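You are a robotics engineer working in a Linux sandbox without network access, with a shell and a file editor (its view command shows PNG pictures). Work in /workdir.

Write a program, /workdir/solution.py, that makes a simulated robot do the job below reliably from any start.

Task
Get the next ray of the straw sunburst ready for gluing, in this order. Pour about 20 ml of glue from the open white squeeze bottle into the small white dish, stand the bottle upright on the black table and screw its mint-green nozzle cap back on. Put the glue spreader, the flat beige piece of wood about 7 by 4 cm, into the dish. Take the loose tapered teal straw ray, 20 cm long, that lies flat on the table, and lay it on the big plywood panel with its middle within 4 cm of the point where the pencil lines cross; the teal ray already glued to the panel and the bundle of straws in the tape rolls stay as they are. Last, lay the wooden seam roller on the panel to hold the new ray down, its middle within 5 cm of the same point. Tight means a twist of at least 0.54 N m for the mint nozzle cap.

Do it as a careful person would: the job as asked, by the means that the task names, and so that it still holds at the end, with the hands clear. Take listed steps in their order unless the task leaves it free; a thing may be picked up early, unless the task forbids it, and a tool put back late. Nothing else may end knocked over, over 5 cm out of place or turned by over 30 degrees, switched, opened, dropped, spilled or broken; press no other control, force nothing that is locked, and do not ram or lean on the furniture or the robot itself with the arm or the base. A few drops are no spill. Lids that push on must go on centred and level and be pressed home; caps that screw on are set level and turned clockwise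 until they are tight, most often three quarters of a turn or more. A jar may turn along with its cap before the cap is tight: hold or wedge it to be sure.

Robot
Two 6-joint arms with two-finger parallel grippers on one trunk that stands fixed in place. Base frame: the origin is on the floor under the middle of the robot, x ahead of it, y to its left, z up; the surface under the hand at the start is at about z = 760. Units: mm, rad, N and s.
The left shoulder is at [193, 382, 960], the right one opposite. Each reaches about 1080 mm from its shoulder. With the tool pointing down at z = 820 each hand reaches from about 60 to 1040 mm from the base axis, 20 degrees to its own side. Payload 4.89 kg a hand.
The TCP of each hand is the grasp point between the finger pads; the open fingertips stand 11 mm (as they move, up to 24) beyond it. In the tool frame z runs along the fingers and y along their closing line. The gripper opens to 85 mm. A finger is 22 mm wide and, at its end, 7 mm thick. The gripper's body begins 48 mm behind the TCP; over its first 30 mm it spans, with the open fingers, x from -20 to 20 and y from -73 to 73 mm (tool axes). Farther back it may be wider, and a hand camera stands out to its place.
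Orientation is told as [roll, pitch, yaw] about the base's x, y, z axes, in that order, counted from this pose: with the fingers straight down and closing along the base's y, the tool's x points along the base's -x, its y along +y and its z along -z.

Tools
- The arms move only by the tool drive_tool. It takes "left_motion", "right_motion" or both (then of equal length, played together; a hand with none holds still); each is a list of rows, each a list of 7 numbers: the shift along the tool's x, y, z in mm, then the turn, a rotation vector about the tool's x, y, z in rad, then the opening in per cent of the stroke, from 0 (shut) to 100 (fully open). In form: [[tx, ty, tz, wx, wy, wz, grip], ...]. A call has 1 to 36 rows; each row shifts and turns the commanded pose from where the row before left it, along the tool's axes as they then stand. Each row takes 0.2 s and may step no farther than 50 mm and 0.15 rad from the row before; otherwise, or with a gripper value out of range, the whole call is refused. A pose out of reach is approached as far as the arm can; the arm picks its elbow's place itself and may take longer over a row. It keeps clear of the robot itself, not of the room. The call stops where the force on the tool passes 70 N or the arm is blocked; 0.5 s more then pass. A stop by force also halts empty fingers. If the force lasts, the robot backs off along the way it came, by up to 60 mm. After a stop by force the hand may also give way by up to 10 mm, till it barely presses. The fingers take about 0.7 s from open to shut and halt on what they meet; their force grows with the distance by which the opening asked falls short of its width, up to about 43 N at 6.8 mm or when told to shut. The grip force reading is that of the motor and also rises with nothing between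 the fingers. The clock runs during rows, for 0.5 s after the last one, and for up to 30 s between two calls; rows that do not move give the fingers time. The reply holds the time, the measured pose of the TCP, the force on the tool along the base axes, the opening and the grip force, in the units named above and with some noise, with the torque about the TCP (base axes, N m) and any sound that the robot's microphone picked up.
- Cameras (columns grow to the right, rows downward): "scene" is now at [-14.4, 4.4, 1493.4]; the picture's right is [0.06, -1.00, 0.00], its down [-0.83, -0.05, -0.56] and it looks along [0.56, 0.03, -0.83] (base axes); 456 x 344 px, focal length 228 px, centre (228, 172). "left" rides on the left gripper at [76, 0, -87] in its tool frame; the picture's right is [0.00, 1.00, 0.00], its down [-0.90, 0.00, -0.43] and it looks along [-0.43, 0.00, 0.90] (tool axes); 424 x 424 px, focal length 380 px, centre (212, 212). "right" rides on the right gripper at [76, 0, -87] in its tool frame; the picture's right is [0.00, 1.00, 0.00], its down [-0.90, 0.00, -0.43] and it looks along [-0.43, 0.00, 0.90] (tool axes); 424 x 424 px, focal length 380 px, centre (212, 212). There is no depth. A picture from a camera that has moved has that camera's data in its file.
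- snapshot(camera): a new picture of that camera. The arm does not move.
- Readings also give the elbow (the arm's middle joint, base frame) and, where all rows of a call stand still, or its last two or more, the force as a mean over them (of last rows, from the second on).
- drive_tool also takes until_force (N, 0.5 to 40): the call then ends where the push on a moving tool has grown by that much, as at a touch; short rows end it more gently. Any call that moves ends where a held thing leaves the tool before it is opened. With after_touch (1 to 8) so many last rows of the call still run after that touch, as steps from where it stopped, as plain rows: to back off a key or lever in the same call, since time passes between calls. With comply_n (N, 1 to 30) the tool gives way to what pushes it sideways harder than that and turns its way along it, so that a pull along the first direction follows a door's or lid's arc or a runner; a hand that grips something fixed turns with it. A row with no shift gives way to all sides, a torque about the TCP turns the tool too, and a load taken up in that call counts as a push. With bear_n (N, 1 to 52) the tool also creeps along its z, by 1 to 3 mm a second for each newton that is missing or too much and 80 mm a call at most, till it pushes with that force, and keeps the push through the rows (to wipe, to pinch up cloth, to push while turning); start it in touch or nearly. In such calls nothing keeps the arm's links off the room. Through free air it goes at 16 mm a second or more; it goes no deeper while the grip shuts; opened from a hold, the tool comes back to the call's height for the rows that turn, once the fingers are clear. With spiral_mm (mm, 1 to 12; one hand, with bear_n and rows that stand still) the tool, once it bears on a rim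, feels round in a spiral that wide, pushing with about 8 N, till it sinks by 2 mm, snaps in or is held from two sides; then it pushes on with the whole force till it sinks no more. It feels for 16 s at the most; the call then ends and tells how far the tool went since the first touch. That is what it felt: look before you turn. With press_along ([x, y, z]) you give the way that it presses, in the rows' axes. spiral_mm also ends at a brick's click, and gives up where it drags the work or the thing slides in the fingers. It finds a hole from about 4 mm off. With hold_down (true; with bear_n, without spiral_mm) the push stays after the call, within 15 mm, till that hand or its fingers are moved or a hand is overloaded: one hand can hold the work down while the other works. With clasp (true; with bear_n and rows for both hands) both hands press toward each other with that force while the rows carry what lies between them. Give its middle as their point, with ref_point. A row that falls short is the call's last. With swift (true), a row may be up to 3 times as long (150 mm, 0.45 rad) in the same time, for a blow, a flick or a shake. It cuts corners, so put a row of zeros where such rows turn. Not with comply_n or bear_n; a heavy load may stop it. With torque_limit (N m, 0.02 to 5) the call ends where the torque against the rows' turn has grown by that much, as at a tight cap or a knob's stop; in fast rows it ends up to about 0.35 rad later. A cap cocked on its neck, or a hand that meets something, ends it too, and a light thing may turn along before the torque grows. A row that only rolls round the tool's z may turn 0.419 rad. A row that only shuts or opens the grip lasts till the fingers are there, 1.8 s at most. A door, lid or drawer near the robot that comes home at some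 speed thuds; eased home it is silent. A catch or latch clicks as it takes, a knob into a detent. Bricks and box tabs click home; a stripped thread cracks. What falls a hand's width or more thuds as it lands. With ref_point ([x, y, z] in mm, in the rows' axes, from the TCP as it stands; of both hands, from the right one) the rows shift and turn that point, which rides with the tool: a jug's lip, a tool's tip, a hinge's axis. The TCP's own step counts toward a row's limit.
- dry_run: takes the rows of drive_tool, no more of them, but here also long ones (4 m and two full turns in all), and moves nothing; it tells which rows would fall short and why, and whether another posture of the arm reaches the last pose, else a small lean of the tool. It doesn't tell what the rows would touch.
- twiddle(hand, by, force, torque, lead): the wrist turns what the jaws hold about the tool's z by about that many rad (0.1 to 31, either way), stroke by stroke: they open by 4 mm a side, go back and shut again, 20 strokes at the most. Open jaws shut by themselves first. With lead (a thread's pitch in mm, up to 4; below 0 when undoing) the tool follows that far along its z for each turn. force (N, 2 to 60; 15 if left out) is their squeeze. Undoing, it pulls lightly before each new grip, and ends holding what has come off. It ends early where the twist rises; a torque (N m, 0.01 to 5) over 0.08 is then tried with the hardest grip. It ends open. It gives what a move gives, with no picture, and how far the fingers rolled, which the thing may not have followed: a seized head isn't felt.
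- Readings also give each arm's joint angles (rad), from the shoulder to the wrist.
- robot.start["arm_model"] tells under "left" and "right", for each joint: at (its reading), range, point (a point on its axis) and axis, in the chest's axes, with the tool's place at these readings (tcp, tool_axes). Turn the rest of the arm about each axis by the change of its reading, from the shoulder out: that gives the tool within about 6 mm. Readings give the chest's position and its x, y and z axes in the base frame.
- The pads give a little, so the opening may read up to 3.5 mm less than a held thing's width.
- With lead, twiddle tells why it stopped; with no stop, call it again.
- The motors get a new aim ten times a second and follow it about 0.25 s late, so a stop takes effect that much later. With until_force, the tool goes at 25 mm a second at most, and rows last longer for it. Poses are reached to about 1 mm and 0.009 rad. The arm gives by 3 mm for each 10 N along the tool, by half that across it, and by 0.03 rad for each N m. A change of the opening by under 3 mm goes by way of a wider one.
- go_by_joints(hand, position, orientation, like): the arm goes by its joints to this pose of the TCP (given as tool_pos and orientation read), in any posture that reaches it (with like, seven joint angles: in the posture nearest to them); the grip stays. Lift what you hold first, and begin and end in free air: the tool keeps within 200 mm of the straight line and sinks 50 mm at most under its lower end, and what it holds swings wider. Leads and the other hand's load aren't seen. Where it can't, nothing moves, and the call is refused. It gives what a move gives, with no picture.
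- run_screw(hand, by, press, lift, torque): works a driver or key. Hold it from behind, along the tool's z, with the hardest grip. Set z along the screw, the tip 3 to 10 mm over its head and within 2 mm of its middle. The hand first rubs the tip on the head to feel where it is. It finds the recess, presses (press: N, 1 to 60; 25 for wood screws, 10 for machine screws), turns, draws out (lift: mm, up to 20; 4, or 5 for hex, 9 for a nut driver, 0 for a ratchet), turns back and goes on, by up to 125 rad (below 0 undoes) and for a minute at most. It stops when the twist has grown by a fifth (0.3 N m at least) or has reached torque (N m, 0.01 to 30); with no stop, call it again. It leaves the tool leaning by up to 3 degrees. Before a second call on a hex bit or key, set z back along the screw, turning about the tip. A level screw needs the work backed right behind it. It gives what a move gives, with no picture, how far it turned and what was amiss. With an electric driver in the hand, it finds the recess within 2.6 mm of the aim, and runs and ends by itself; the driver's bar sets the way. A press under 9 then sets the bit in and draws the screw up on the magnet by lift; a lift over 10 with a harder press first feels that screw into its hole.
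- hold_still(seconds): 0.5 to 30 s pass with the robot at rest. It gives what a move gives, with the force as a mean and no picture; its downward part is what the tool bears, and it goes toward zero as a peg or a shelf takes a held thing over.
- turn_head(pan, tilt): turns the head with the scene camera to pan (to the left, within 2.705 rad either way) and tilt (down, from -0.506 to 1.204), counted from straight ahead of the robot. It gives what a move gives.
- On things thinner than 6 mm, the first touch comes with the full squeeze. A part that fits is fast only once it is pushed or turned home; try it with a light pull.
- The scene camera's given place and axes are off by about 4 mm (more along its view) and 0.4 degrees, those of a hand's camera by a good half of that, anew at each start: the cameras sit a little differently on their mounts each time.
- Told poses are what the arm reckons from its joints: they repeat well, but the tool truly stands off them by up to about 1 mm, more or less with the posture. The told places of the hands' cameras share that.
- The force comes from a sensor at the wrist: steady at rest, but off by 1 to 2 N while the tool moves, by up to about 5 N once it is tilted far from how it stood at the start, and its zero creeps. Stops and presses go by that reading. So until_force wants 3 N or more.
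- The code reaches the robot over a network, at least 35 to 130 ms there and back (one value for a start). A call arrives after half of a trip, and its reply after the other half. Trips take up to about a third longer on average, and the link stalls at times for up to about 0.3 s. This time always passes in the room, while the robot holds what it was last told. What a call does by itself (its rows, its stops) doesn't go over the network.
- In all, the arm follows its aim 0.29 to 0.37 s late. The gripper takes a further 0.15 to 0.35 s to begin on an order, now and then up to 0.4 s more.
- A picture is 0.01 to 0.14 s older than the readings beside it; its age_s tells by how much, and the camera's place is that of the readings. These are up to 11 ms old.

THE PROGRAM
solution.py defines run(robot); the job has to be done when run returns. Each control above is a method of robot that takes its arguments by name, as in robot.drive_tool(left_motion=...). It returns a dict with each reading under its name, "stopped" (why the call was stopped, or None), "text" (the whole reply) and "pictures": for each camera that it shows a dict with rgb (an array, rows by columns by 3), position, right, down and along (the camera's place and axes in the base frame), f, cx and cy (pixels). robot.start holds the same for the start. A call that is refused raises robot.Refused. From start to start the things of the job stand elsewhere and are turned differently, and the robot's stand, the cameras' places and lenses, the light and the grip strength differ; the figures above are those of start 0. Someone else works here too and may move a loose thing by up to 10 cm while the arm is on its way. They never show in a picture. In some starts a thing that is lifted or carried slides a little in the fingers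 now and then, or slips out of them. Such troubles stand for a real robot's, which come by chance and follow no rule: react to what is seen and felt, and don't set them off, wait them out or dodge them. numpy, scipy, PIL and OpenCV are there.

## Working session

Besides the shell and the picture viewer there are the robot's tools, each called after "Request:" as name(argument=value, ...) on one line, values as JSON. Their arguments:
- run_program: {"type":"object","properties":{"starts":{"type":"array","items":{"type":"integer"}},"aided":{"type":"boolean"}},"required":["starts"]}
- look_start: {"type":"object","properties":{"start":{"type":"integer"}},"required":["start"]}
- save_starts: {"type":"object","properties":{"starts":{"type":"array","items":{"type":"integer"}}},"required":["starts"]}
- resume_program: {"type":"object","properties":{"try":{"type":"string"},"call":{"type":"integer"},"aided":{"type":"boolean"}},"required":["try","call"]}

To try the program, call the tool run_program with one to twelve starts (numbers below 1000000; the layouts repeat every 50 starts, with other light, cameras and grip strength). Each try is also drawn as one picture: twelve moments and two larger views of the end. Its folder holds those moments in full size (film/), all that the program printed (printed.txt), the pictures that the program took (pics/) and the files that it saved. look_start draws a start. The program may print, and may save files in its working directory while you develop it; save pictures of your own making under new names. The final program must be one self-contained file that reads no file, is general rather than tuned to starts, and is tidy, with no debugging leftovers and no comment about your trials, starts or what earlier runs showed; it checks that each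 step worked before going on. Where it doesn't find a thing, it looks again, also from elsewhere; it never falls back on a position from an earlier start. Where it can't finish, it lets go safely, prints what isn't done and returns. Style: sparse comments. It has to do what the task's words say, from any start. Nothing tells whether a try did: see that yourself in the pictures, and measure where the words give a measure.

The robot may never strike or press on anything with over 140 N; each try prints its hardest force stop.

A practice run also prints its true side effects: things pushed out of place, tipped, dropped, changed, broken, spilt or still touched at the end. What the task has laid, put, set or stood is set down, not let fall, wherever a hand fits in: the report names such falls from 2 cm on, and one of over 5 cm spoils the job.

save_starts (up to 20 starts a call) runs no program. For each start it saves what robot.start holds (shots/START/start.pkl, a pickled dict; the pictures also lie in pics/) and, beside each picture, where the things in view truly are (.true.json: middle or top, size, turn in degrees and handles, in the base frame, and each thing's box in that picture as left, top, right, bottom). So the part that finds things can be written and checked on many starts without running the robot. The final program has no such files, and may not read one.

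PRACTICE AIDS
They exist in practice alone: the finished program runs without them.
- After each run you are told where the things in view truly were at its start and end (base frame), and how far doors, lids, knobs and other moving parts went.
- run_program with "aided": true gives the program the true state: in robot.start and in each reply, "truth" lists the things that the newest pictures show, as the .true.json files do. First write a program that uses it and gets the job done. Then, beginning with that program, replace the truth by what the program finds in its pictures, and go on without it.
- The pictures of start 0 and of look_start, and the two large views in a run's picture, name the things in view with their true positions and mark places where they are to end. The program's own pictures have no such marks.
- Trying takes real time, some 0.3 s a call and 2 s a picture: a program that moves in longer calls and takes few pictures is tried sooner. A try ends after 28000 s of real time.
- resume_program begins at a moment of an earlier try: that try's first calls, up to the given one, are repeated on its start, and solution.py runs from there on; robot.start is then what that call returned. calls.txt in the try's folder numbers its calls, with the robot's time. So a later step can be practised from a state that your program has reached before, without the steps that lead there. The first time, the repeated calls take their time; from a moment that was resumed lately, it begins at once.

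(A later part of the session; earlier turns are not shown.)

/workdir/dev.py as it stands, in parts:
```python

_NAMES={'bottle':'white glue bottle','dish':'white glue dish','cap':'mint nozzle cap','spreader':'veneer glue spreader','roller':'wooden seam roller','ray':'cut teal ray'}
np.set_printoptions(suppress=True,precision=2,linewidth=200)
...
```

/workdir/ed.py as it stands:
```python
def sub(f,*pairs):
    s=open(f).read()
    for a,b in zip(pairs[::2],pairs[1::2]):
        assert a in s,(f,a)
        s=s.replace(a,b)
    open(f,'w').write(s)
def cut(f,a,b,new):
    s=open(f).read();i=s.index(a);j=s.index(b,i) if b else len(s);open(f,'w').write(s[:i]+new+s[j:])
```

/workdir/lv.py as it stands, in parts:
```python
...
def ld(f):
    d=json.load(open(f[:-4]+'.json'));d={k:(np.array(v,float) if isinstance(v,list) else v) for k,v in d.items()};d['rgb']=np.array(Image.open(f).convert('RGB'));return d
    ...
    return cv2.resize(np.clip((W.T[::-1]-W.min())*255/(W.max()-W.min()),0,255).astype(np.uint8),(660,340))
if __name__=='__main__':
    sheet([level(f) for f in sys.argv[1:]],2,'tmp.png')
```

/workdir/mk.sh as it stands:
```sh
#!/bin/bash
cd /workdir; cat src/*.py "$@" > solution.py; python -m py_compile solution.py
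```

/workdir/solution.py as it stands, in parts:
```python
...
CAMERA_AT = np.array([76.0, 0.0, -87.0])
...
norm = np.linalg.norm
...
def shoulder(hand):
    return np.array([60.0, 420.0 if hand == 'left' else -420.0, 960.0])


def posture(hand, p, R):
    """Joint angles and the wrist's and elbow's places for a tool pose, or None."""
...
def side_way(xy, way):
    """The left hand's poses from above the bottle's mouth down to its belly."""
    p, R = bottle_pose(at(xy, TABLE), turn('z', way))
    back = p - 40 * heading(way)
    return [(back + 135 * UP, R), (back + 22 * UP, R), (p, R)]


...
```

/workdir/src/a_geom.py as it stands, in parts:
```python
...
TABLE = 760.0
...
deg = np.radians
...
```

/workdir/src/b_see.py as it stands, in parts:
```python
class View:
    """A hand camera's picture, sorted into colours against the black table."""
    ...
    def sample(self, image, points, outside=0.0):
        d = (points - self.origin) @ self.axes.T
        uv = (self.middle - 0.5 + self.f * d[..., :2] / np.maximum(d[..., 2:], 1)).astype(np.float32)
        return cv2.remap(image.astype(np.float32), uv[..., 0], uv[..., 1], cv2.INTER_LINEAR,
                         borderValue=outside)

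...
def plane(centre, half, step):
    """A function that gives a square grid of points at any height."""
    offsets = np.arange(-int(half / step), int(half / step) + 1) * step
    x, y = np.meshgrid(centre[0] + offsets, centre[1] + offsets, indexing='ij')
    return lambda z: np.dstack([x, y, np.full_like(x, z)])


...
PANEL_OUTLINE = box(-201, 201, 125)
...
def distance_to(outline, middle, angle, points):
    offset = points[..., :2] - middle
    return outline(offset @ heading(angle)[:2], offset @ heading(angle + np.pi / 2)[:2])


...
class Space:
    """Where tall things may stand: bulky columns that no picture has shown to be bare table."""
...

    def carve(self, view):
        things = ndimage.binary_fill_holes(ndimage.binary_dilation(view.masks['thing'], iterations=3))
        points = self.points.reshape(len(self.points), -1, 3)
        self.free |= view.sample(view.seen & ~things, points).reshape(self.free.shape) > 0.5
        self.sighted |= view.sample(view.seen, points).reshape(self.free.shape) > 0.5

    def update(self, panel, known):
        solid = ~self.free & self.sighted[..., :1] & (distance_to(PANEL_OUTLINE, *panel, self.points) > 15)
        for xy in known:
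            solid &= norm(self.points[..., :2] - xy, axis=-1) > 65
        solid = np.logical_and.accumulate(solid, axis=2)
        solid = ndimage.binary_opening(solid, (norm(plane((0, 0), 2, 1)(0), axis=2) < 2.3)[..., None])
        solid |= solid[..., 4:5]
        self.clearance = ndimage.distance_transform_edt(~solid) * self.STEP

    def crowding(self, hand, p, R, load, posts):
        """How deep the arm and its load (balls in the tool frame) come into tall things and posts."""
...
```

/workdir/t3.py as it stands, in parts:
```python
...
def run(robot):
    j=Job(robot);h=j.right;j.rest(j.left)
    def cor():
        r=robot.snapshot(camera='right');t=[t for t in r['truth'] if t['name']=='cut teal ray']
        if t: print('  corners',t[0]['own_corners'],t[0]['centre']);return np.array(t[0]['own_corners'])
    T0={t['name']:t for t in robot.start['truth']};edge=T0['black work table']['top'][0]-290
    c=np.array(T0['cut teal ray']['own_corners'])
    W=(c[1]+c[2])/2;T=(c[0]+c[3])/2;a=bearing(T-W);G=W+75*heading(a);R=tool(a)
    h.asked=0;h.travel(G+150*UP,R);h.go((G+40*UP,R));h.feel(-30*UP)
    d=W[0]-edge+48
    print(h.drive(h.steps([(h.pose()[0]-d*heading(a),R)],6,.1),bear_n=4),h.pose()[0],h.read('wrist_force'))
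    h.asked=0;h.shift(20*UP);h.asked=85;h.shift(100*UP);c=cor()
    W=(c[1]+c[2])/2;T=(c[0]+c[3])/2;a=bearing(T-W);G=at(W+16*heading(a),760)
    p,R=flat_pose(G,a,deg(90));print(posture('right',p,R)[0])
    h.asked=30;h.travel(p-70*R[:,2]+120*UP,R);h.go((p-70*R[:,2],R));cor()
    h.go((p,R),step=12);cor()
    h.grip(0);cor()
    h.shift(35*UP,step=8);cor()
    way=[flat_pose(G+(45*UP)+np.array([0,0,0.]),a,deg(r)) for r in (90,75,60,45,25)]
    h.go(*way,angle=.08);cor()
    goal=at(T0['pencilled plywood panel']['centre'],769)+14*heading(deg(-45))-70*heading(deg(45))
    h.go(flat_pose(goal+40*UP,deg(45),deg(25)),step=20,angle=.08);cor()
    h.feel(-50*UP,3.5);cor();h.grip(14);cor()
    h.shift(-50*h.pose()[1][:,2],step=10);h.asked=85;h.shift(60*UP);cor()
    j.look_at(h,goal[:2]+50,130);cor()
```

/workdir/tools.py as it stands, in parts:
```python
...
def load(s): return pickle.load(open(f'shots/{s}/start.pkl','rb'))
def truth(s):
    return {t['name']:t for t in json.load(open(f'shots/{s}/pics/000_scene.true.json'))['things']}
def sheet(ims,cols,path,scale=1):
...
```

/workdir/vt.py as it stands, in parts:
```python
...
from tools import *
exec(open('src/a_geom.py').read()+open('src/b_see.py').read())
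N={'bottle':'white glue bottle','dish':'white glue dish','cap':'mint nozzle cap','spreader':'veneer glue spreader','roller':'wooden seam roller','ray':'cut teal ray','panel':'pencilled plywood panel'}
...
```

```bash
cd /workdir
head -c 5000 runs/022_start69/printed.txt; echo; echo ======; grep -v "^   match" runs/022_start75/printed.txt | head -c 5000
```

```text
   match 0.90 [708.   149.67] 44
  [13 t52] right.feel [] -> False [ 430.7 -121.1  771.9] 0.0
  [14 t53] right.feel [] -> True [ 439.1 -120.6  772.1] 0.0
   match dish 0.93 [758.24 576.27] 0
   match bottle 0.92 [501.07 513.44] 0
   plan reach the bottle -0.838 cost 0
   match bottle 0.84 [495.57 518.94] 0
  [26 t80] left.grip [0] -> 70.5 [494.3 521.1 801.3] 70.5
   [27] truth bottle [499. 515. 863.] -143.0 0 off [ -4.   6. -32.]
   plan see the dish (1.31 320 -2.09) cost 48
ml 36.4    plan pour -0.436 cost 0
   plan carry it (0.402 0 0) cost 0
   [31] truth bottle [737. 587. 876.] -120.0 0 off [ -7.   4. -32.] [ -52. -167.   38.]
   [32] truth bottle [682. 613. 848.] -117.0 70 off [-29.  14.  -3.] [   2. -193.   67.]
ml 36.4    [34] truth bottle [681. 614. 838.] -116.0 80 off [-30.  13.   3.] [   4. -194.   77.]
ml 36.8 ml 36.4 ml 36.4 ml 36.4 ml 36.4 ml 36.4 ml 36.4 ml 36.4 ml 36.4 ml 36.4 ml 36.4 ml 36.8 ml 36.4 ml 36.4 ml 36.0 ml 36.4 ml 37.2 ml 37.2    rim [755.   579.21] 0.64
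ml 38.9    rim [754.88 579.51] 0.67
ml 43.1    rim [754.79 579.61] 0.61
ml 44.8    rim [754.7  579.72] 0.61
ml 44.3    rim [754.95 579.39] 0.66
ml 46.5    rim [754.94 579.31] 0.64
ml 47.8    rim [754.64 579.7 ] 0.66
ml 46.9    rim [755.1  579.23] 0.66
ml 48.7    rim [754.87 579.56] 0.61
ml 48.7 ml 49.1    rim [754.59 579.73] 0.64
ml 50.9    rim [754.71 579.44] 0.64
ml 52.2    rim [754.79 579.59] 0.58
ml 53.6    rim [754.67 579.65] 0.66
ml 54.0    rim [754.88 579.56] 0.60
ml 55.9    rim [754.77 579.57] 0.66
ml 56.3    rim [755.15 579.22] 0.60
ml 57.7    rim [755.3  579.02] 0.61
ml 59.6    [106] truth bottle [682. 613. 841.] -116.0 75 off [-30.  14.   0.] [   2. -193.   74.]
   wait 7 tq 0.01 t 146
ml 55.4    [109] truth bottle [681. 614. 832.] -115.0 89 off [-29.  13.   8.] [   3. -194.   82.]
ml 55.9    rim [755.   579.48] 0.61
ml 55.9    rim [754.79 579.53] 0.63
ml 55.4    rim [755.08 579.29] 0.58
ml 56.3    rim [754.63 579.68] 0.64
ml 56.3    rim [755.38 578.9 ] 0.57
ml 63.3    [121] truth bottle [681. 614. 840.] -116.0 77 off [-29.  14.   2.] [   3. -194.   75.]
   wait 7 tq -0.01 t 162
ml 59.1    [124] truth bottle [737. 588. 875.] -120.0 0 off [ -8.   4. -32.] [ -53. -168.   40.]
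   plan stand the bottle -2.09 cost 0
   plan carry it (-1.67 0 0) cost 12
   [129] truth bottle [497. 209. 868.] 145.0 1 off [  5.   7. -32.]
   [130] truth bottle [498. 210. 844.] 145.0 0 off [  4.   6. -32.]
  [130 t190] left.feel [] -> True [502.3 216.3 812.4] 70.5
   [131] truth bottle [493. 231. 842.] 144.0 19 off [  9. -15. -30.]
  [131 t191] left.grip [85.0] -> 85.2 [502.2 216.4 812.3] 85.2
   [132] truth bottle [507. 248. 835.] 140.0 21 off [ 15.   2. 102.]
   plan hold the bottle 0.873 cost 2
   match bottle 0.30 [482.6  201.17] 0
   match bottle 0.81 [511.6  271.17] 0
   plan hold the bottle 0.698 cost 6
   match bottle 0.34 [510.6  271.67] 0
   match bottle 0.84 [512.6  270.17] 0
   plan hold the bottle 0.698 cost 6
   match bottle 0.36 [511.1  272.17] 0
   match bottle 0.84 [512.6  270.17] 0
   plan hold the bottle 0.698 cost 6
   match bottle 0.32 [511.1  271.67] 0
   match bottle 0.84 [512.1  270.17] 0
   plan hold the bottle 0.698 cost 6
   match bottle 0.30 [510.6  271.67] 0
Trouble: the bottle could not be held.
  [184 t348] left.grip [85.0] -> 85.2 [513.6 271.2 950.7] 85.2
  [188 t357] right.grip [85.0] -> 84.8 [423.7 196.4 922.6] 84.8
   plan hold the bottle 0.698 cost 6
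   match bottle 0.37 [510.6  271.67] 0
   match bottle 0.84 [512.6  270.67] 0
   plan hold the bottle 0.698 cost 6
   match bottle 0.31 [510.6  271.67] 0
   match bottle 0.84 [512.6  270.17] 0
   plan hold the bottle 0.698 cost 6
   match bottle 0.36 [511.1  271.67] 0
   match bottle 0.85 [512.6  270.17] 0
   plan hold the bottle 0.698 cost 6
   match bottle 0.31 [511.1  271.67] 0
   match bottle 0.85 [512.6  270.17] 0
   plan hold the bottle 0.698 cost 6
   match bottle 0.34 [511.1  271.67] 0
Trouble: the bottle could not be held.
  [241 t516] left.grip [85.0] -> 85.2 [513.4 271.5 950.5] 85.2
  [245 t524] right.grip [85.0] -> 84.8 [424.8 195.9 923.2] 84.8
   plan hold the bottle 0.698 cost 6
   match bottle 0.34 [510.6  271.67] 0
   match bottle 0.84 [512.6  270.17] 0
   plan hold the bottle 0.698 cost 6
   match bottle 0.35 [510.6  271.67] 0
   match bottle 0.84 [512.6  270.17] 0
   plan hold the bottle 0.698 cost 6
   match bottle 0.36 [511.1  271.67] 0
   match bottle 0.85 [512.6  270.17] 0
   plan hold the bottle 0.698 cost 6
   match bottle 0.35 [510.6  271.67] 0
   match bottle 0.85 [513.1  270.17] 0
   plan hold the bottle 0.698 cost 6
   match bottle 0.33 [511.1  271.67] 0
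Trouble: the bottle could not be held.
  [298 t683] left.grip [85.0] -> 85.2 [514.5 270.7 950.7] 85.2
  [302 t691] right.grip [85.0] -> 84.8 [425.  196.8 923.6] 84.8
   plan hold the bottle 0.698 cost 6
   match bottle 0.38 [511.1  271.67] 0
   match bottle 0.83 [512.1  270.17] 0
   plan hold the bottle 0.698 cost 6
   match bottle 0.35 [510.6  271.67] 0
   match bottle 0.85 [512.6  27
======
  [13 t52] right.feel [] -> False [476.  -66.3 772.4] 0.0
  [14 t54] right.feel [] -> True [489.  -66.2 772.2] 0.0
   plan reach the bottle -0.799 cost 0
  [26 t80] left.grip [0] -> 69.6 [533.3 500.1 802. ] 69.6
   [27] truth bottle [535. 498. 863.] 94.0 0 off [ -2.   2. -32.]
   plan see the dish (1.31 320 -2.09) cost 52
   rim [771.68 599.34] 0.69
ml 38.0    plan pour -0.436 cost 0
   plan carry it (0.363 0 0) cost 0
   [31] truth bottle [750. 610. 875.] 115.0 1 off [ -3.   1. -31.] [ -52. -168.   36.]
   [32] truth bottle [698. 634. 853.] 88.0 70 off [-28.  13.  -8.] [   0. -192.   58.]
   rim [771.7  599.61] 0.64
ml 38.0    [34] truth bottle [696. 634. 843.] 76.0 81 off [-28.  13.  -2.] [   2. -192.   68.]
   rim [771.76 599.61] 0.66
ml 38.0    rim [771.57 599.69] 0.67
ml 38.0    rim [771.56 599.65] 0.69
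ml 38.0    rim [771.7 599.6] 0.67
ml 38.0    rim [771.71 599.61] 0.67
ml 38.0    rim [771.67 599.6 ] 0.69
ml 38.0    rim [771.65 599.62] 0.67
ml 38.0    rim [771.58 599.62] 0.67
ml 38.0    rim [771.7  599.61] 0.67
ml 38.0    rim [771.52 599.72] 0.69
ml 38.0    rim [771.75 599.5 ] 0.69
ml 38.0    rim [771.7  599.63] 0.67
ml 38.0 ml 38.0    rim [771.63 599.63] 0.67
ml 38.0    rim [771.67 599.72] 0.67
ml 38.0    rim [771.67 599.44] 0.69
ml 38.9    rim [771.72 599.55] 0.69
ml 38.5    rim [771.79 599.65] 0.69
ml 39.3    rim [771.7  599.58] 0.64
ml 31.2    rim [771.66 599.5 ] 0.69
ml 33.6    rim [771.66 599.62] 0.67
ml 36.4    rim [771.66 599.69] 0.66
ml 38.5    rim [771.64 599.66] 0.63
ml 38.0    rim [771.67 599.62] 0.63
ml 39.3    rim [771.67 599.66] 0.66
ml 40.5    rim [771.63 599.66] 0.66
ml 43.5    rim [771.66 599.61] 0.64
ml 45.2    rim [771.7 599.6] 0.66
ml 46.9    rim [771.59 599.63] 0.63
ml 48.7    rim [771.67 599.63] 0.61
ml 49.5    rim [771.64 599.65] 0.64
ml 50.4    rim [771.72 599.6 ] 0.64
ml 51.3    rim [771.64 599.67] 0.64
ml 53.6    rim [771.66 599.59] 0.63
ml 54.5    rim [771.67 599.66] 0.64
ml 55.4    rim [771.68 599.55] 0.63
ml 55.4    rim [771.66 599.59] 0.66
ml 55.9    rim [771.65 599.7 ] 0.64
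ml 56.3    rim [771.63 599.65] 0.67
ml 59.1    rim [771.67 599.67] 0.61
ml 59.6    rim [771.69 599.43] 0.60
ml 61.0    [116] truth bottle [697. 634. 846.] 80.0 76 off [-28.  13.  -4.] [   1. -192.   65.]
   wait 7 tq 0.01 t 153
   rim [772.03 599.38] 0.64
ml 61.0    [119] truth bottle [750. 609. 874.] 112.0 0 off [ -3.   2. -31.] [ -52. -167.   37.]
   plan stand the bottle -1.22 cost 1
   plan carry it (-0.785 0 35) cost 26
   [124] truth bottle [553. 266. 867.] 67.0 0 off [ -2.   4. -31.]
   [125] truth bottle [553. 266. 833.] 67.0 0 off [ -1.   3. -31.]
  [125 t181] left.feel [] -> True [551.7 269.1 802. ] 68.9
  [126 t182] left.grip [85.0] -> 85.0 [551.7 269.1 802. ] 85.0
   plan hold the bottle 0.873 cost 2
  [135 t209] right.grip [0] -> 68.2 [550.8 261.2 804.2] 68.2
  [137 t212] left.twist [3.141592653589793, 0.3] -> None [552.6 268.4 950.8] 85.0
   plan reach the cap 2.62 cost 0
  [144 t227] left.feel [] -> False [560.6 417.6 784.9] 66.5
  [145 t229] left.grip [39] -> 42.0 [560.4 417.5 785. ] 42.0
  [146 t230] left.grip [62] -> 62.3 [560.4 417.5 785.1] 62.3
  [148 t236] left.grip [0] -> 42.3 [559.9 417.3 786.6] 42.3
   [149] truth cap [560. 418. 947.] 89.0 0 off [-0. -0.  1.] [  -9. -157. -143.]
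   plan carry it (0.0388 0 0) cost 0
   [150] truth cap [553. 265. 947.] 92.0 1 off [0. 0. 0.] [  -2.   -4. -143.]
   wait 0.5 tq -0.02 t 243
   [152] truth cap [554. 265. 924.] 92.0 0 off [-1.  0.  1.] [  -3.   -4. -120.]
  [152 t246] left.feel [] -> True [553.3 265.  924.9] 42.3
   [153] truth cap [554. 265. 921.] -150.0 0 off [-0. -0.  1.] [  -3.   -4. -117.]
  [154 t257] left.twist [np.float64(5.402), 0.12] -> None [554.  265.  921.3] 42.3
  [155 t258] left.grip [52] -> 52.5 [553.9 265.  921.3] 52.5
  [156 t262] left.twist [-5.4, 0.4] -> None [553.8 265.3 919.3] 52.5
  [157 t264] left.grip [0] -> 42.3 [553.8 265.1 919.5] 42.3
   [158] STOP stopped in row 21 (left hand): the torque grew by the amount asked; the commanded pose is now the measured one
  [158 t269] left.twist [np.float64(5.4), 0.12] -> stopped in row 21 (left hand): the torque grew by the amount asked; the commanded pose is now the measured one [553.8 264.8 918.1] 42.3
   wait 0.5 tq -0.5 t 270
  [160 t271] left.twist [0.04, 0.02] -> None [553.9 264.8 918.1] 42.3
   wait 0.5 tq 0.07 t 272
  [162 t273] left.twist [0.04, 0.02] -> None [554.  264.9 918.1] 42.3
   wait 0.5 tq 0.5 t 274
  [164 t276] left.twist [0.04, 0.02] -> None [554.  264.9 918.1] 42.3
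   wait 0.5 tq 0.6 t 277
  [166 t278] left.twist [0.04, 0.02] -> None [554.  264.9 918.1] 42.3
   wait 0.5 tq 0.7 t 279
  [168 t280] left.twist [0.04, 0.02] -> None [554.  264.9 918.1] 42.3
   wait 0.5 tq 0.77 t 281
  [170 t283] left.grip [60] -> 60.5 [554.  264.9 918.1] 60.5
  [172 t285] right.grip [85.0] -> 85.0 [550.8 261.4 804.2] 85.0
   plan move the spreader (left (0 0 0) 0) cost 0
   [183] truth spreader [853. 510. 762.] 87.0 0 off [18. 33. 55.]
   [184] truth spreader [845. 494. 7
```

View /workdir/runs/022_start69/film.png

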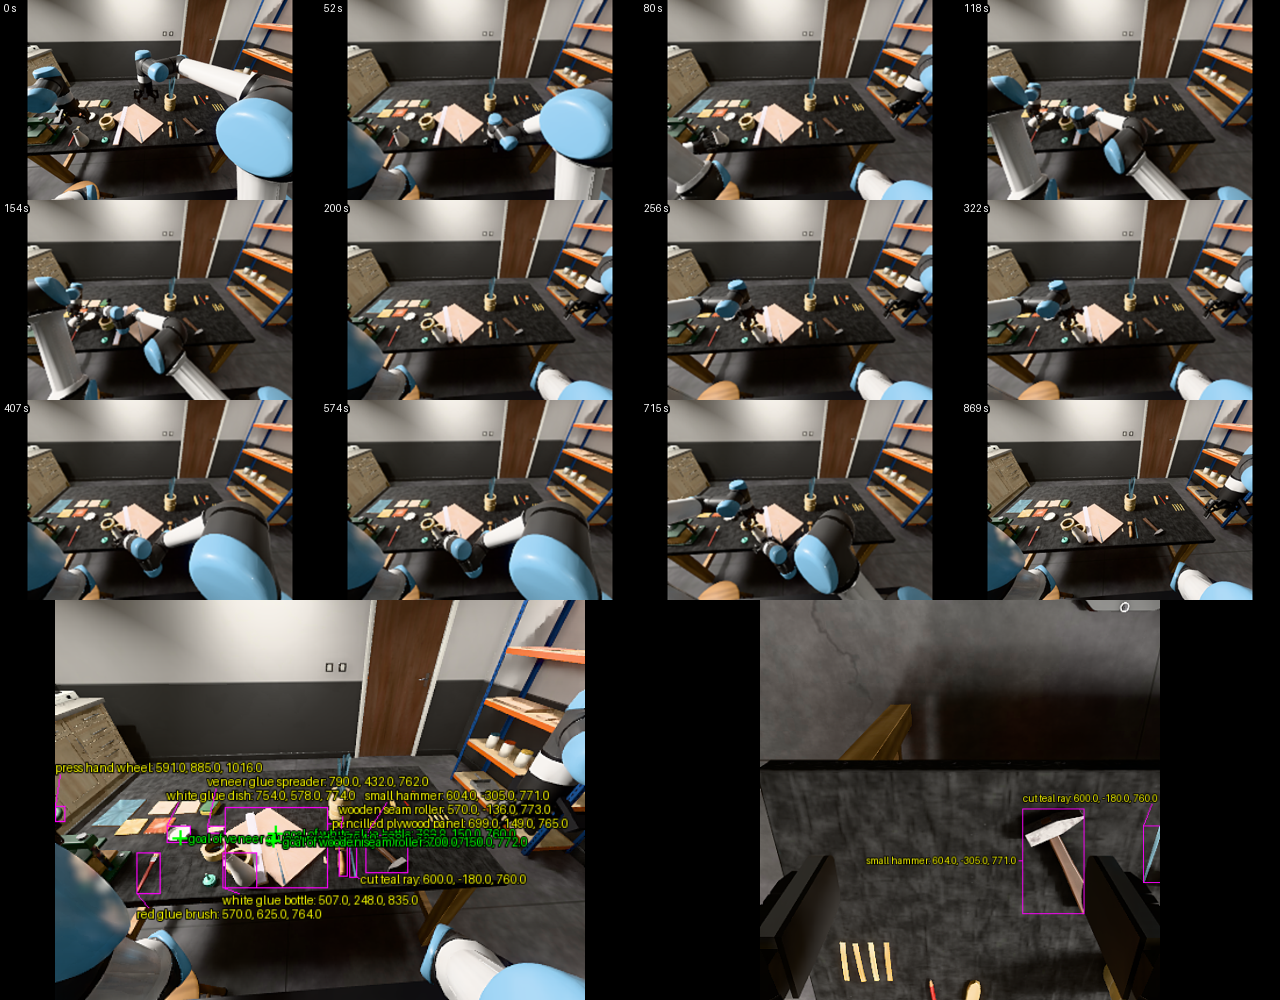

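View /workdir/runs/022_start62/film.png

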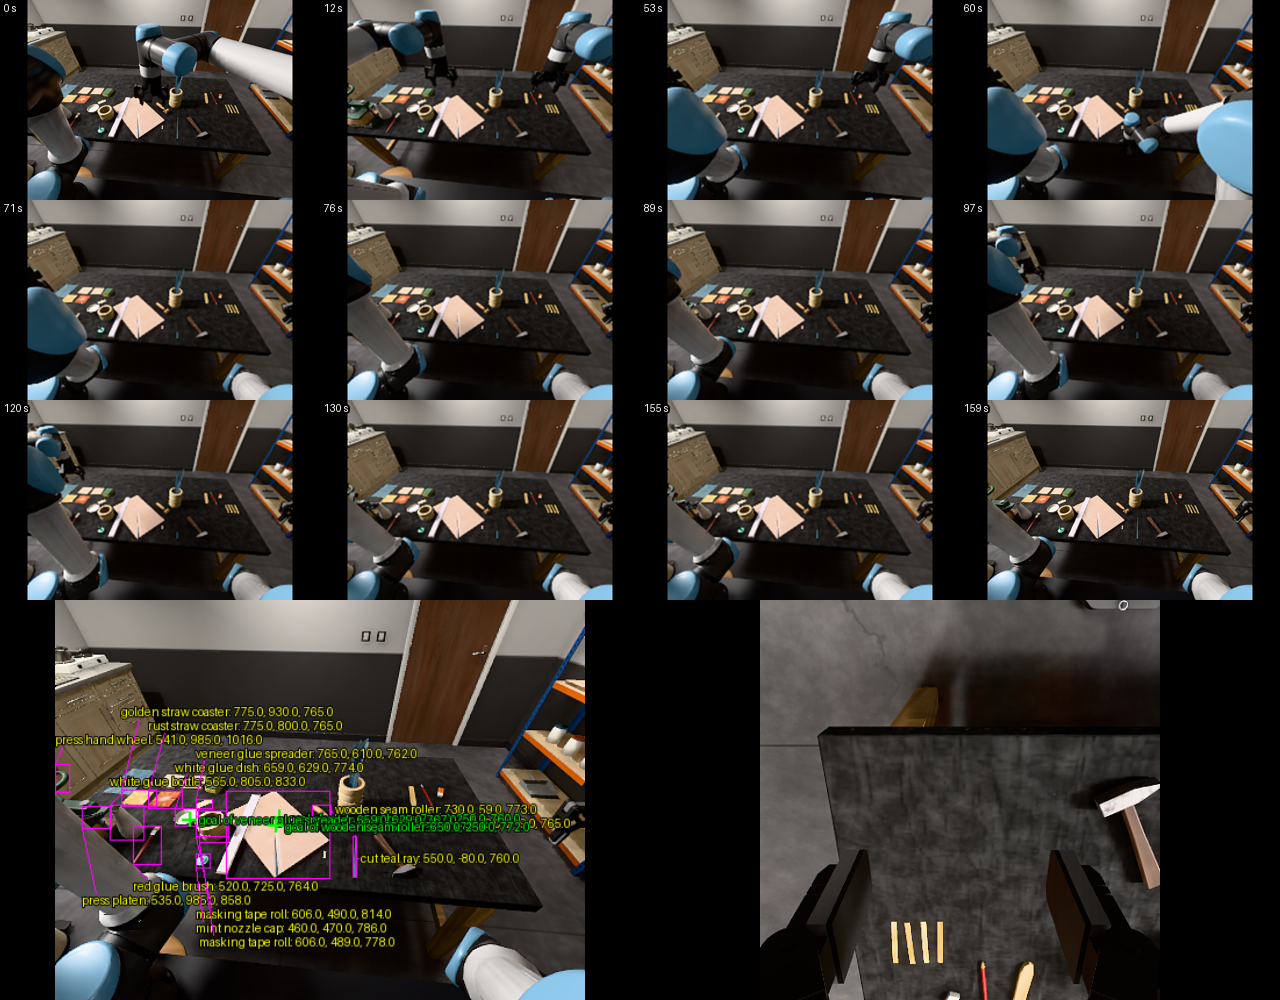

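```bash
cd /workdir; ./mk.sh; for s in 71 75; do f=$(python3 - <<E
import glob,json
for f in sorted(glob.glob('runs/022_start$s/pics/*_left.json')):
    p=json.load(open(f))['position']
    if 905<p[2]<920: print(f[:-5]+'.png')
E
); python3 lv.py $f; done; grep -o "ml [0-9.]*" runs/022_start71/printed.txt | tr '\n' ' ' | sed 's/ml//g'; echo; grep -n "truth spreader" runs/022_start75/printed.txt | head -4; sed -n '/t285/,/t358/p' runs/022_start75/printed.txt; python3 - <<'E'
from solution import *
np.set_printoptions(suppress=True,precision=2,linewidth=200)
def seg(p,a,b):
    t=np.clip((p-a)@(b-a)/norm(b-a)**2,0,1);return norm(p-a-t*(b-a))
def info(hand,p,R):
    q,(w,k,m)=posture(hand,p,R);elbow=3*m-2*k
    print(q,'cam-fore %.0f'%seg(p+R@CAMERA_AT,k,elbow),'wrist-fore %.0f'%seg(p-242*R[:,2],k,elbow),'wrist-upper %.0f'%seg(p-242*R[:,2],shoulder(hand),elbow),'w2-upper %.0f'%seg(w,shoulder(hand),elbow),'w',p-242*R[:,2],'k',k,'elbow',elbow)
for xy,way in (((565,803.5),.126),((565,803.5),-.1),((565,803.5),-.3),((519,602),-.583),((501,513),-.838),((534,498),-.8)):
    for pose in side_way(np.array(xy),way)[::2]: print(xy,way,end=' ');info('left',*pose)
E
```

```text
runs/022_start71/pics/216_left.png rim [662.3  536.49  47.12] h [12.3 11.7 10.4  9.9  9.4  9.3  9.6 10.4 11.2  8.7  9.9 12.1 10.5 12.9 15.9 15.8 15.8 16.  16.1 16.1 16.  16.5 16.6 16.3 16.2 16.1 16.2 15.8 16.3 16.  16.1 16.4  8.  16.5 16.5 16.5 16.3 16.3 16.3
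 16.1 16.5 16.6 16.5 16.4] 
  side median 10.174999999999988 16.474999999999966 mid 16.074999999999967
runs/022_start75/pics/248_left.png rim [768.48 598.34  46.05] h [16.5 12.4 11.5 10.6 10.1 10.  10.1 10.7 11.5  9.2 10.6 12.  11.4 11.9 12.1 16.  16.3 16.4 16.3 16.4 16.4 16.5 16.3 16.6 16.5 16.4 16.5 16.8 16.5 16.4 16.5 16.4 16.4 16.6 16.5 16.6 16.6 16.5 16.4
 16.4 16.5 16.6 16.5 16.6] 
  side median 10.649999999999988 16.549999999999965 mid 16.399999999999967
 35.2  34.8  35.2  35.2  35.2  35.2  35.2  35.2  35.6  35.2  35.2  35.2  35.2  35.2  35.2  35.2  35.6  36.0  36.8  27.0  30.4  33.6  35.2  36.8  36.8  37.2  38.5  40.5  42.6  43.5  46.1  46.9  47.4  46.9  47.4  49.5  51.3  52.7  53.6  55.4  59.6  56.8 
110:   [183] truth spreader [853. 510. 762.] 87.0 0 off [18. 33. 55.]
111:   [184] truth spreader [845. 494. 762.] 88.0 0 off [26. 49. 20.]
120:   [198] truth spreader [846. 494. 804.] 89.0 0 off [-0. -1. 22.]
123:   [199] truth spreader [846. 506. 762.] 81.0 0 off [-15.   8.  65.]
  [172 t285] right.grip [85.0] -> 85.0 [550.8 261.4 804.2] 85.0
   match dish 0.97 [771.01 598.  ] 0
   match spreader 0.97 [869.45 540.97] 87
   plan move the spreader (left (0 0 0) 0) cost 0
   match spreader 0.96 [870.45 542.97] 87
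   [183] truth spreader [853. 510. 762.] 87.0 0 off [18. 33. 55.]
   [184] truth spreader [845. 494. 762.] 88.0 0 off [26. 49. 20.]
  [184 t310] left.feel [] -> True [870.7 543.4 781.5] 48.3
  [186 t313] left.grip [0] -> 0.0 [870.5 543.2 784.3] 0.0
  [187 t314] left.grip [48] -> 48.3 [870.5 543.2 784.6] 48.3
   match spreader 0.97 [845.45 491.97] 89
   plan move the spreader (left (0 0 0) 0) cost 0
   match spreader 0.96 [845.45 492.97] 89
  [195 t329] left.feel [] -> True [846.2 492.6 781.4] 48.3
  [197 t331] left.grip [0] -> 31.5 [846.2 492.9 784.5] 31.5
   [198] truth spreader [846. 494. 804.] 89.0 0 off [-0. -1. 22.]
   plan carry it (-1.55 0 0) cost 0
   [199] STOP stopped in row 5 (left hand): the held thing left the tool; the commanded pose is now the measured one
   [199] truth spreader [846. 506. 762.] 81.0 0 off [-15.   8.  65.]
Trouble: the left hand did not get through: stopped in row 5 (left hand): the held thing left the tool; the commanded pose is now the measured one.
  [200 t336] left.grip [16.0] -> 16.1 [831.7 512.6 826.4] 16.1
  [204 t345] right.grip [85.0] -> 85.0 [ 349.8 -478.6 1140.6] 85.0
   match dish 0.97 [771.01 598.  ] 0
   match spreader 0.97 [845.45 503.97] 81
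   plan move the spreader (left (0 0 0) 0) cost 0
   match spreader 0.95 [846.45 505.97] 81
  [212 t358] left.feel [] -> True [847.5 505.5 781.6] 47.9
(565, 803.5) 0.126 [-1.27  0.42  2.3   3.39  0.64  2.35] cam-fore 332 wrist-fore 165 wrist-upper 363 w2-upper 320 w [ 311.35  771.37 1050.61] k [159.92 736.73 988.78] elbow [ 112.44  586.23 1347.61]
(565, 803.5) 0.126 [-1.18  0.86  2.17  3.78  0.69  2.45] cam-fore 328 wrist-fore 156 wrist-upper 348 w2-upper 351 w [351.04 776.4  915.61] k [199.23 759.4  847.64] elbow [ 182.3   718.14 1237.09]
(565, 803.5) -0.1 [-1.3   0.38  2.2   2.89  0.51  1.91] cam-fore 329 wrist-fore 167 wrist-upper 416 w2-upper 343 w [ 310.6   829.02 1050.61] k [ 156.19  772.23 1020.84] elbow [ 101.85  573.26 1354.19]
(565, 803.5) -0.1 [-1.22  0.8   2.12  3.36  0.54  2.07] cam-fore 331 wrist-fore 166 wrist-upper 390 w2-upper 359 w [350.4  825.03 915.61] k [193.44 785.77 873.45] elbow [ 164.45  706.31 1256.21]
(565, 803.5) -0.3 [-1.31  0.37  2.06  2.36  0.49  1.49] cam-fore 320 wrist-fore 167 wrist-upper 462 w2-upper 372 w [ 320.75  879.06 1050.61] k [ 165.62  817.13 1058.12] elbow [  99.98  570.32 1355.51]
(565, 803.5) -0.3 [-1.23  0.73  2.05  2.86  0.49  1.65] cam-fore 324 wrist-fore 167 wrist-upper 438 w2-upper 372 w [358.96 867.24 915.61] k [199.49 817.48 908.58] elbow [ 154.15  688.28 1275.89]
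(519, 602) -0.583 [-1.26  0.07  2.33  1.93  0.55  1.04] cam-fore 308 wrist-fore 167 wrist-upper 399 w2-upper 314 w [ 305.56  742.76 1050.61] k [ 150.51  699.04 1095.37] elbow [  68.69  446.8  1384.07]
(519, 602) -0.583 [-1.16  0.52  2.41  2.63  0.51  1.22] cam-fore 313 wrist-fore 167 wrist-upper 383 w2-upper 293 w [338.95 720.73 915.61] k [177.86 687.47 945.6 ] elbow [ 145.    612.9  1329.04]
(501, 513) -0.838 [-1.16  0.02  2.32  1.68  0.64  0.8 ] cam-fore 299 wrist-fore 167 wrist-upper 390 w2-upper 316 w [ 329.97  703.04 1050.61] k [ 175.56  684.36 1111.97] elbow [  62.87  426.57 1384.94]
(501, 513) -0.838 [-1.06  0.43  2.44  2.34  0.58  0.95] cam-fore 305 wrist-fore 167 wrist-upper 376 w2-upper 285 w [356.73 673.31 915.61] k [197.88 664.44 967.03] elbow [ 147.83  575.72 1345.57]
(534, 498) -0.8 [-1.07  0.04  2.35  1.88  0.57  0.99] cam-fore 306 wrist-fore 167 wrist-upper 391 w2-upper 309 w [ 355.87  681.41 1050.61] k [ 196.33  669.03 1099.09] elbow [  67.41  433.54 1384.72]
(534, 498) -0.8 [-0.97  0.5   2.44  2.59  0.52  1.17] cam-fore 312 wrist-fore 167 wrist-upper 376 w2-upper 286 w [383.74 652.71 915.61] k [220.09 651.62 949.89] elbow [ 175.01  586.39 1333.78]
```

```bash
cd /workdir; ls runs/022_start62/pics runs/022_start62; python3 -c "
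from tools import *
fs=sorted(glob.glob('runs/022_start62/pics/*_left.png'))[1:6]+['runs/022_start62/map1.png']
sheet([np.array(Image.open(f).convert('RGB')) for f in fs],3,'tmp2.png')
"
```

```text
runs/022_start62:
calls.txt
film
film.png
map1.png
map2.png
map3.png
map4.png
pics
printed.txt
solution.py

runs/022_start62/pics:
000_left.json
000_left.png
000_right.json
000_right.png
000_scene.json
000_scene.png
002_right.json
002_right.png
004_right.json
004_right.png
007_left.json
007_left.png
010_left.json
010_left.png
012_left.json
012_left.png
026_left.json
026_left.png
028_left.json
028_left.png
039_left.json
039_left.png
041_left.json
041_left.png
051_left.json
051_left.png
053_left.json
053_left.png
063_left.json
063_left.png
065_left.json
065_left.png
```

View /workdir/tmp2.png

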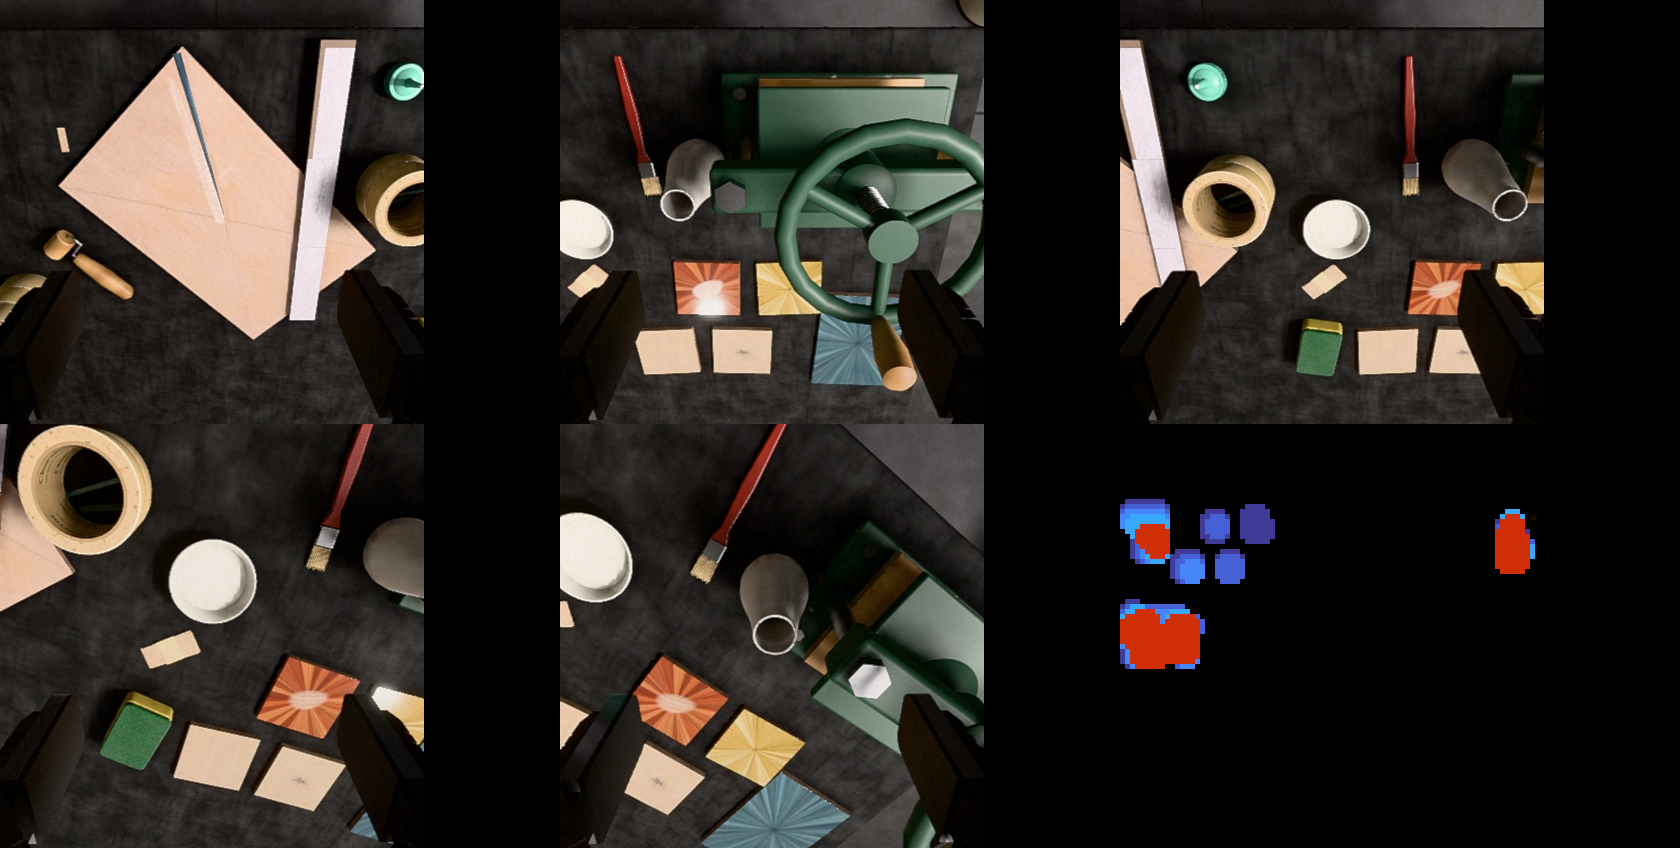

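```bash
cd /workdir
python3 - <<'E'
from ed import *
f='src/b_see.py'
cut(f,"    def carve(self, view):","        self.sighted |=",'''    def carve(self, view):
        # Small dark patches may be the inside of a hollow thing.
        patches = ndimage.label(view.seen & ~ndimage.binary_dilation(view.masks['thing'], iterations=3))[0]
        areas = np.bincount(patches.ravel()) * ((view.origin[2] - TABLE) / view.f) ** 2
        points = self.points.reshape(len(self.points), -1, 3)
        self.free |= view.sample((patches > 0) & (areas[patches] > 15000), points).reshape(self.free.shape) > 0.5
''')
cut(f,"    def update(self, panel, known):","        self.clearance = ndimage",'''    def update(self, panel, known):
        hull = ~self.free & self.sighted[..., :1] & (distance_to(PANEL_OUTLINE, *panel, self.points) > 15)
        away = np.min([norm(self.points[..., :2] - xy, axis=-1) for xy in known], axis=0, initial=np.inf)
        solid = np.logical_and.accumulate(hull & (away > 65), axis=2)
        solid = ndimage.binary_opening(solid, (norm(plane((0, 0), 2, 1)(0), axis=2) < 2.3)[..., None])
        # What is tall may overhang its foot.
        tall = np.broadcast_to(solid[..., 4:5], solid.shape)
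        tall = ndimage.binary_dilation(tall, np.ones((3, 3, 1)), iterations=4, mask=hull & (away > 25))
        solid |= np.logical_or.accumulate(tall[..., ::-1], axis=2)[..., ::-1]
''')
E
./mk.sh; cat > mp.py <<'E'
from lv import *
def build(run,s,n=5):
    fs=[f for f in sorted(glob.glob(f'runs/{run}_start{s}/pics/*_[lr]*.png')) if '/000_' not in f][:n]
    sp=Space();T=truth(s%50)
    for f in fs: sp.carve(View(ld(f),85))
    c=lambda n:np.array(T[n]['centre'][:2])
    pan=(c('pencilled plywood panel'),deg(45));known=[c(n) for n in('white glue bottle','white glue dish')]+[pan[0]+(-189,221)]
    sp.update(pan,known);return sp,pan,known
def draw(sp,pan,known):
    solid=sp.clearance==0;h=(solid*np.arange(1,17)).max(2)[::-1,::-1]
    im=cv2.applyColorMap((h*14).astype(np.uint8),cv2.COLORMAP_TURBO)[...,::-1].copy();im[h==0]=30;im=im.repeat(6,0).repeat(6,1)
    px=lambda xy:(int((111.5-(xy[1]+550)/15)*6),int((55.5-(xy[0]-350)/15)*6));o=pan[0]-(699,249)
    for xy,r in ((o+(656,490),55),(o+(850,-60),50),(o+(591,985),110),(known[0],35),(known[1],46)): cv2.circle(im,px(xy),int(r*.4),(255,255,255))
    cv2.rectangle(im,px(o+(550,835)),px(o+(620,1135)),(255,255,255));return im
if __name__=='__main__':
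    sheet([draw(*build(r,s,7 if r=='022' else 5)) for r,s in [('022',62),('022',69),('022',71),('022',75),('021',1),('021',5),('021',13),('021',21)]],2,'tmp.png')
E
python3 mp.py
```

```text
(no output)
```

View /workdir/tmp.png

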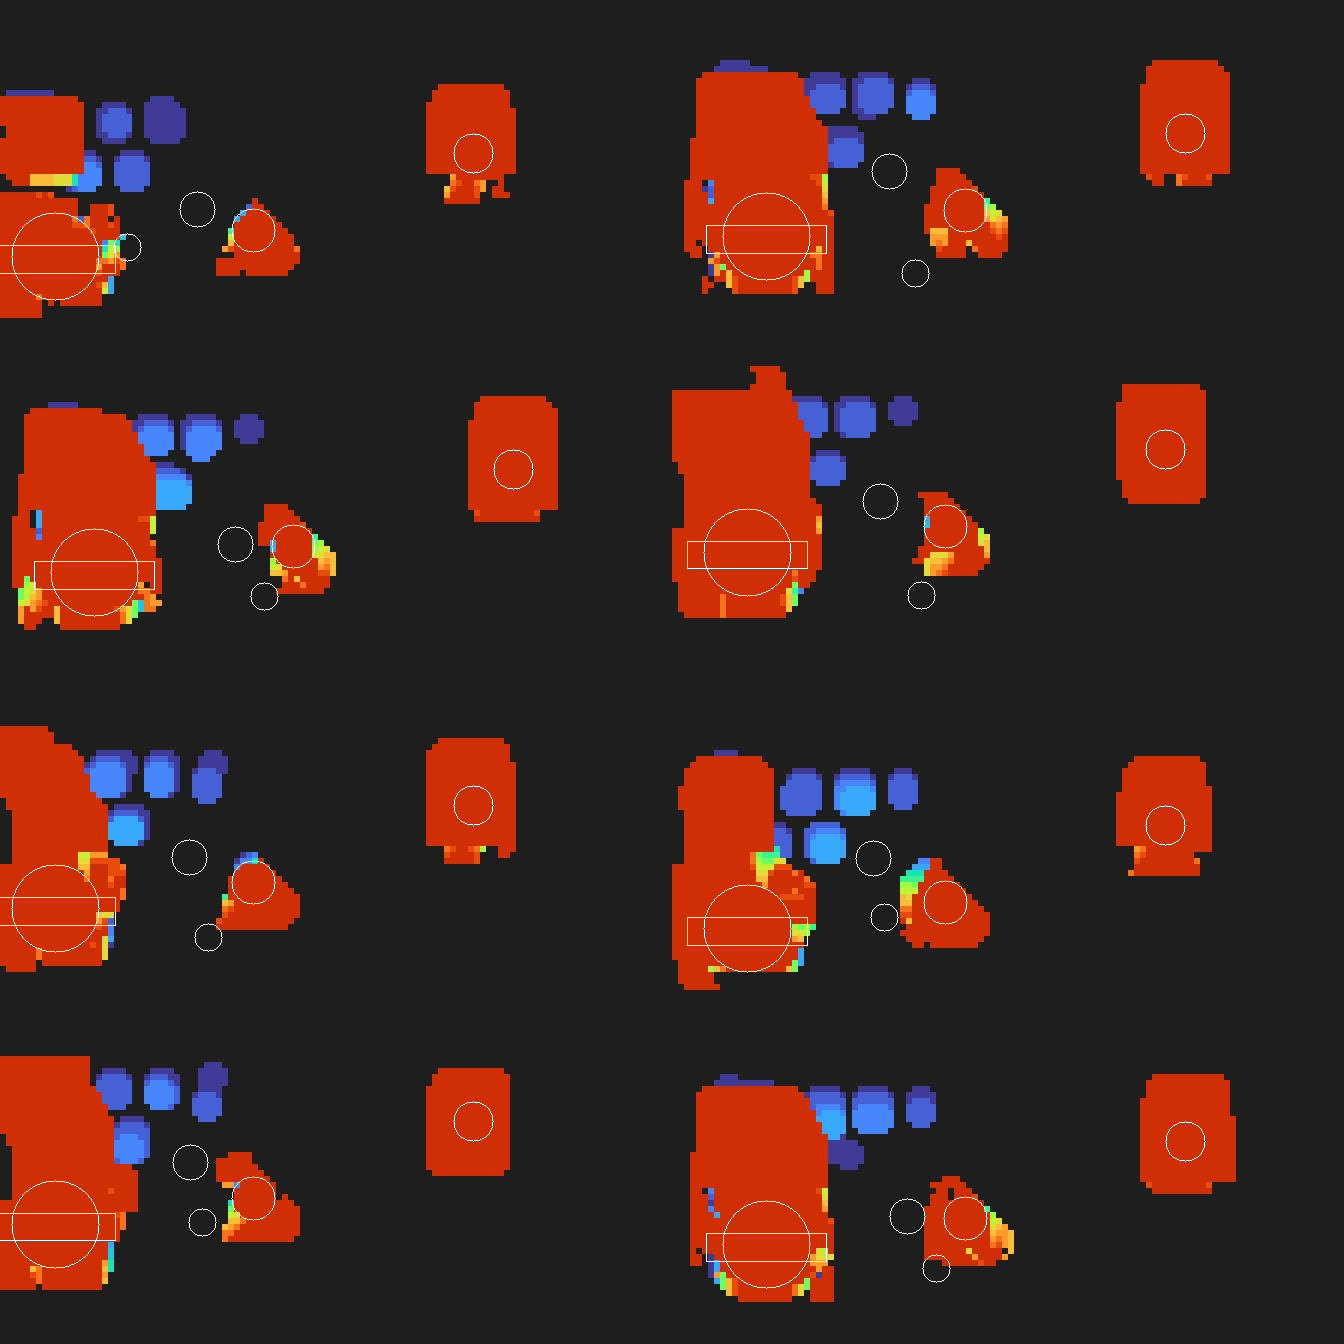

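```bash
cd /workdir; cat > mp2.py <<'E'
from mp import *
ims=[]
for r,s in [('022',62),('022',69),('022',75),('021',5)]:
    sp,pan,known=build(r,s,7 if r=='022' else 5)
    hull=~sp.free&sp.sighted[...,:1]&(distance_to(PANEL_OUTLINE,*pan,sp.points)>15)
    away=np.min([norm(sp.points[...,:2]-xy,axis=-1) for xy in known],axis=0)
    a=np.logical_and.accumulate(hull&sp.sighted,axis=2);sp.clearance=1-a;ims.append(draw(sp,pan,known))
    a=ndimage.binary_opening(a&(away>65),(norm(plane((0,0),2,1)(0),axis=2)<2.3)[...,None]);sp.clearance=1-a;ims.append(draw(sp,pan,known))
    h=a.sum(2);o=pan[0]-(699,249)
    print(s,[h[tuple(np.rint((o+xy-(350,-550))/15).astype(int))]*15+780 for xy in((656,490),(850,-60),(591,985),(591,900))])
sheet(ims,2,'tmp.png')
E
python3 mp2.py
```

```text
62 [np.int64(915), np.int64(945), np.int64(1020), np.int64(1020)]
69 [np.int64(885), np.int64(945), np.int64(1020), np.int64(1005)]
75 [np.int64(855), np.int64(900), np.int64(1020), np.int64(960)]
5 [np.int64(915), np.int64(975), np.int64(1020), np.int64(990)]
```

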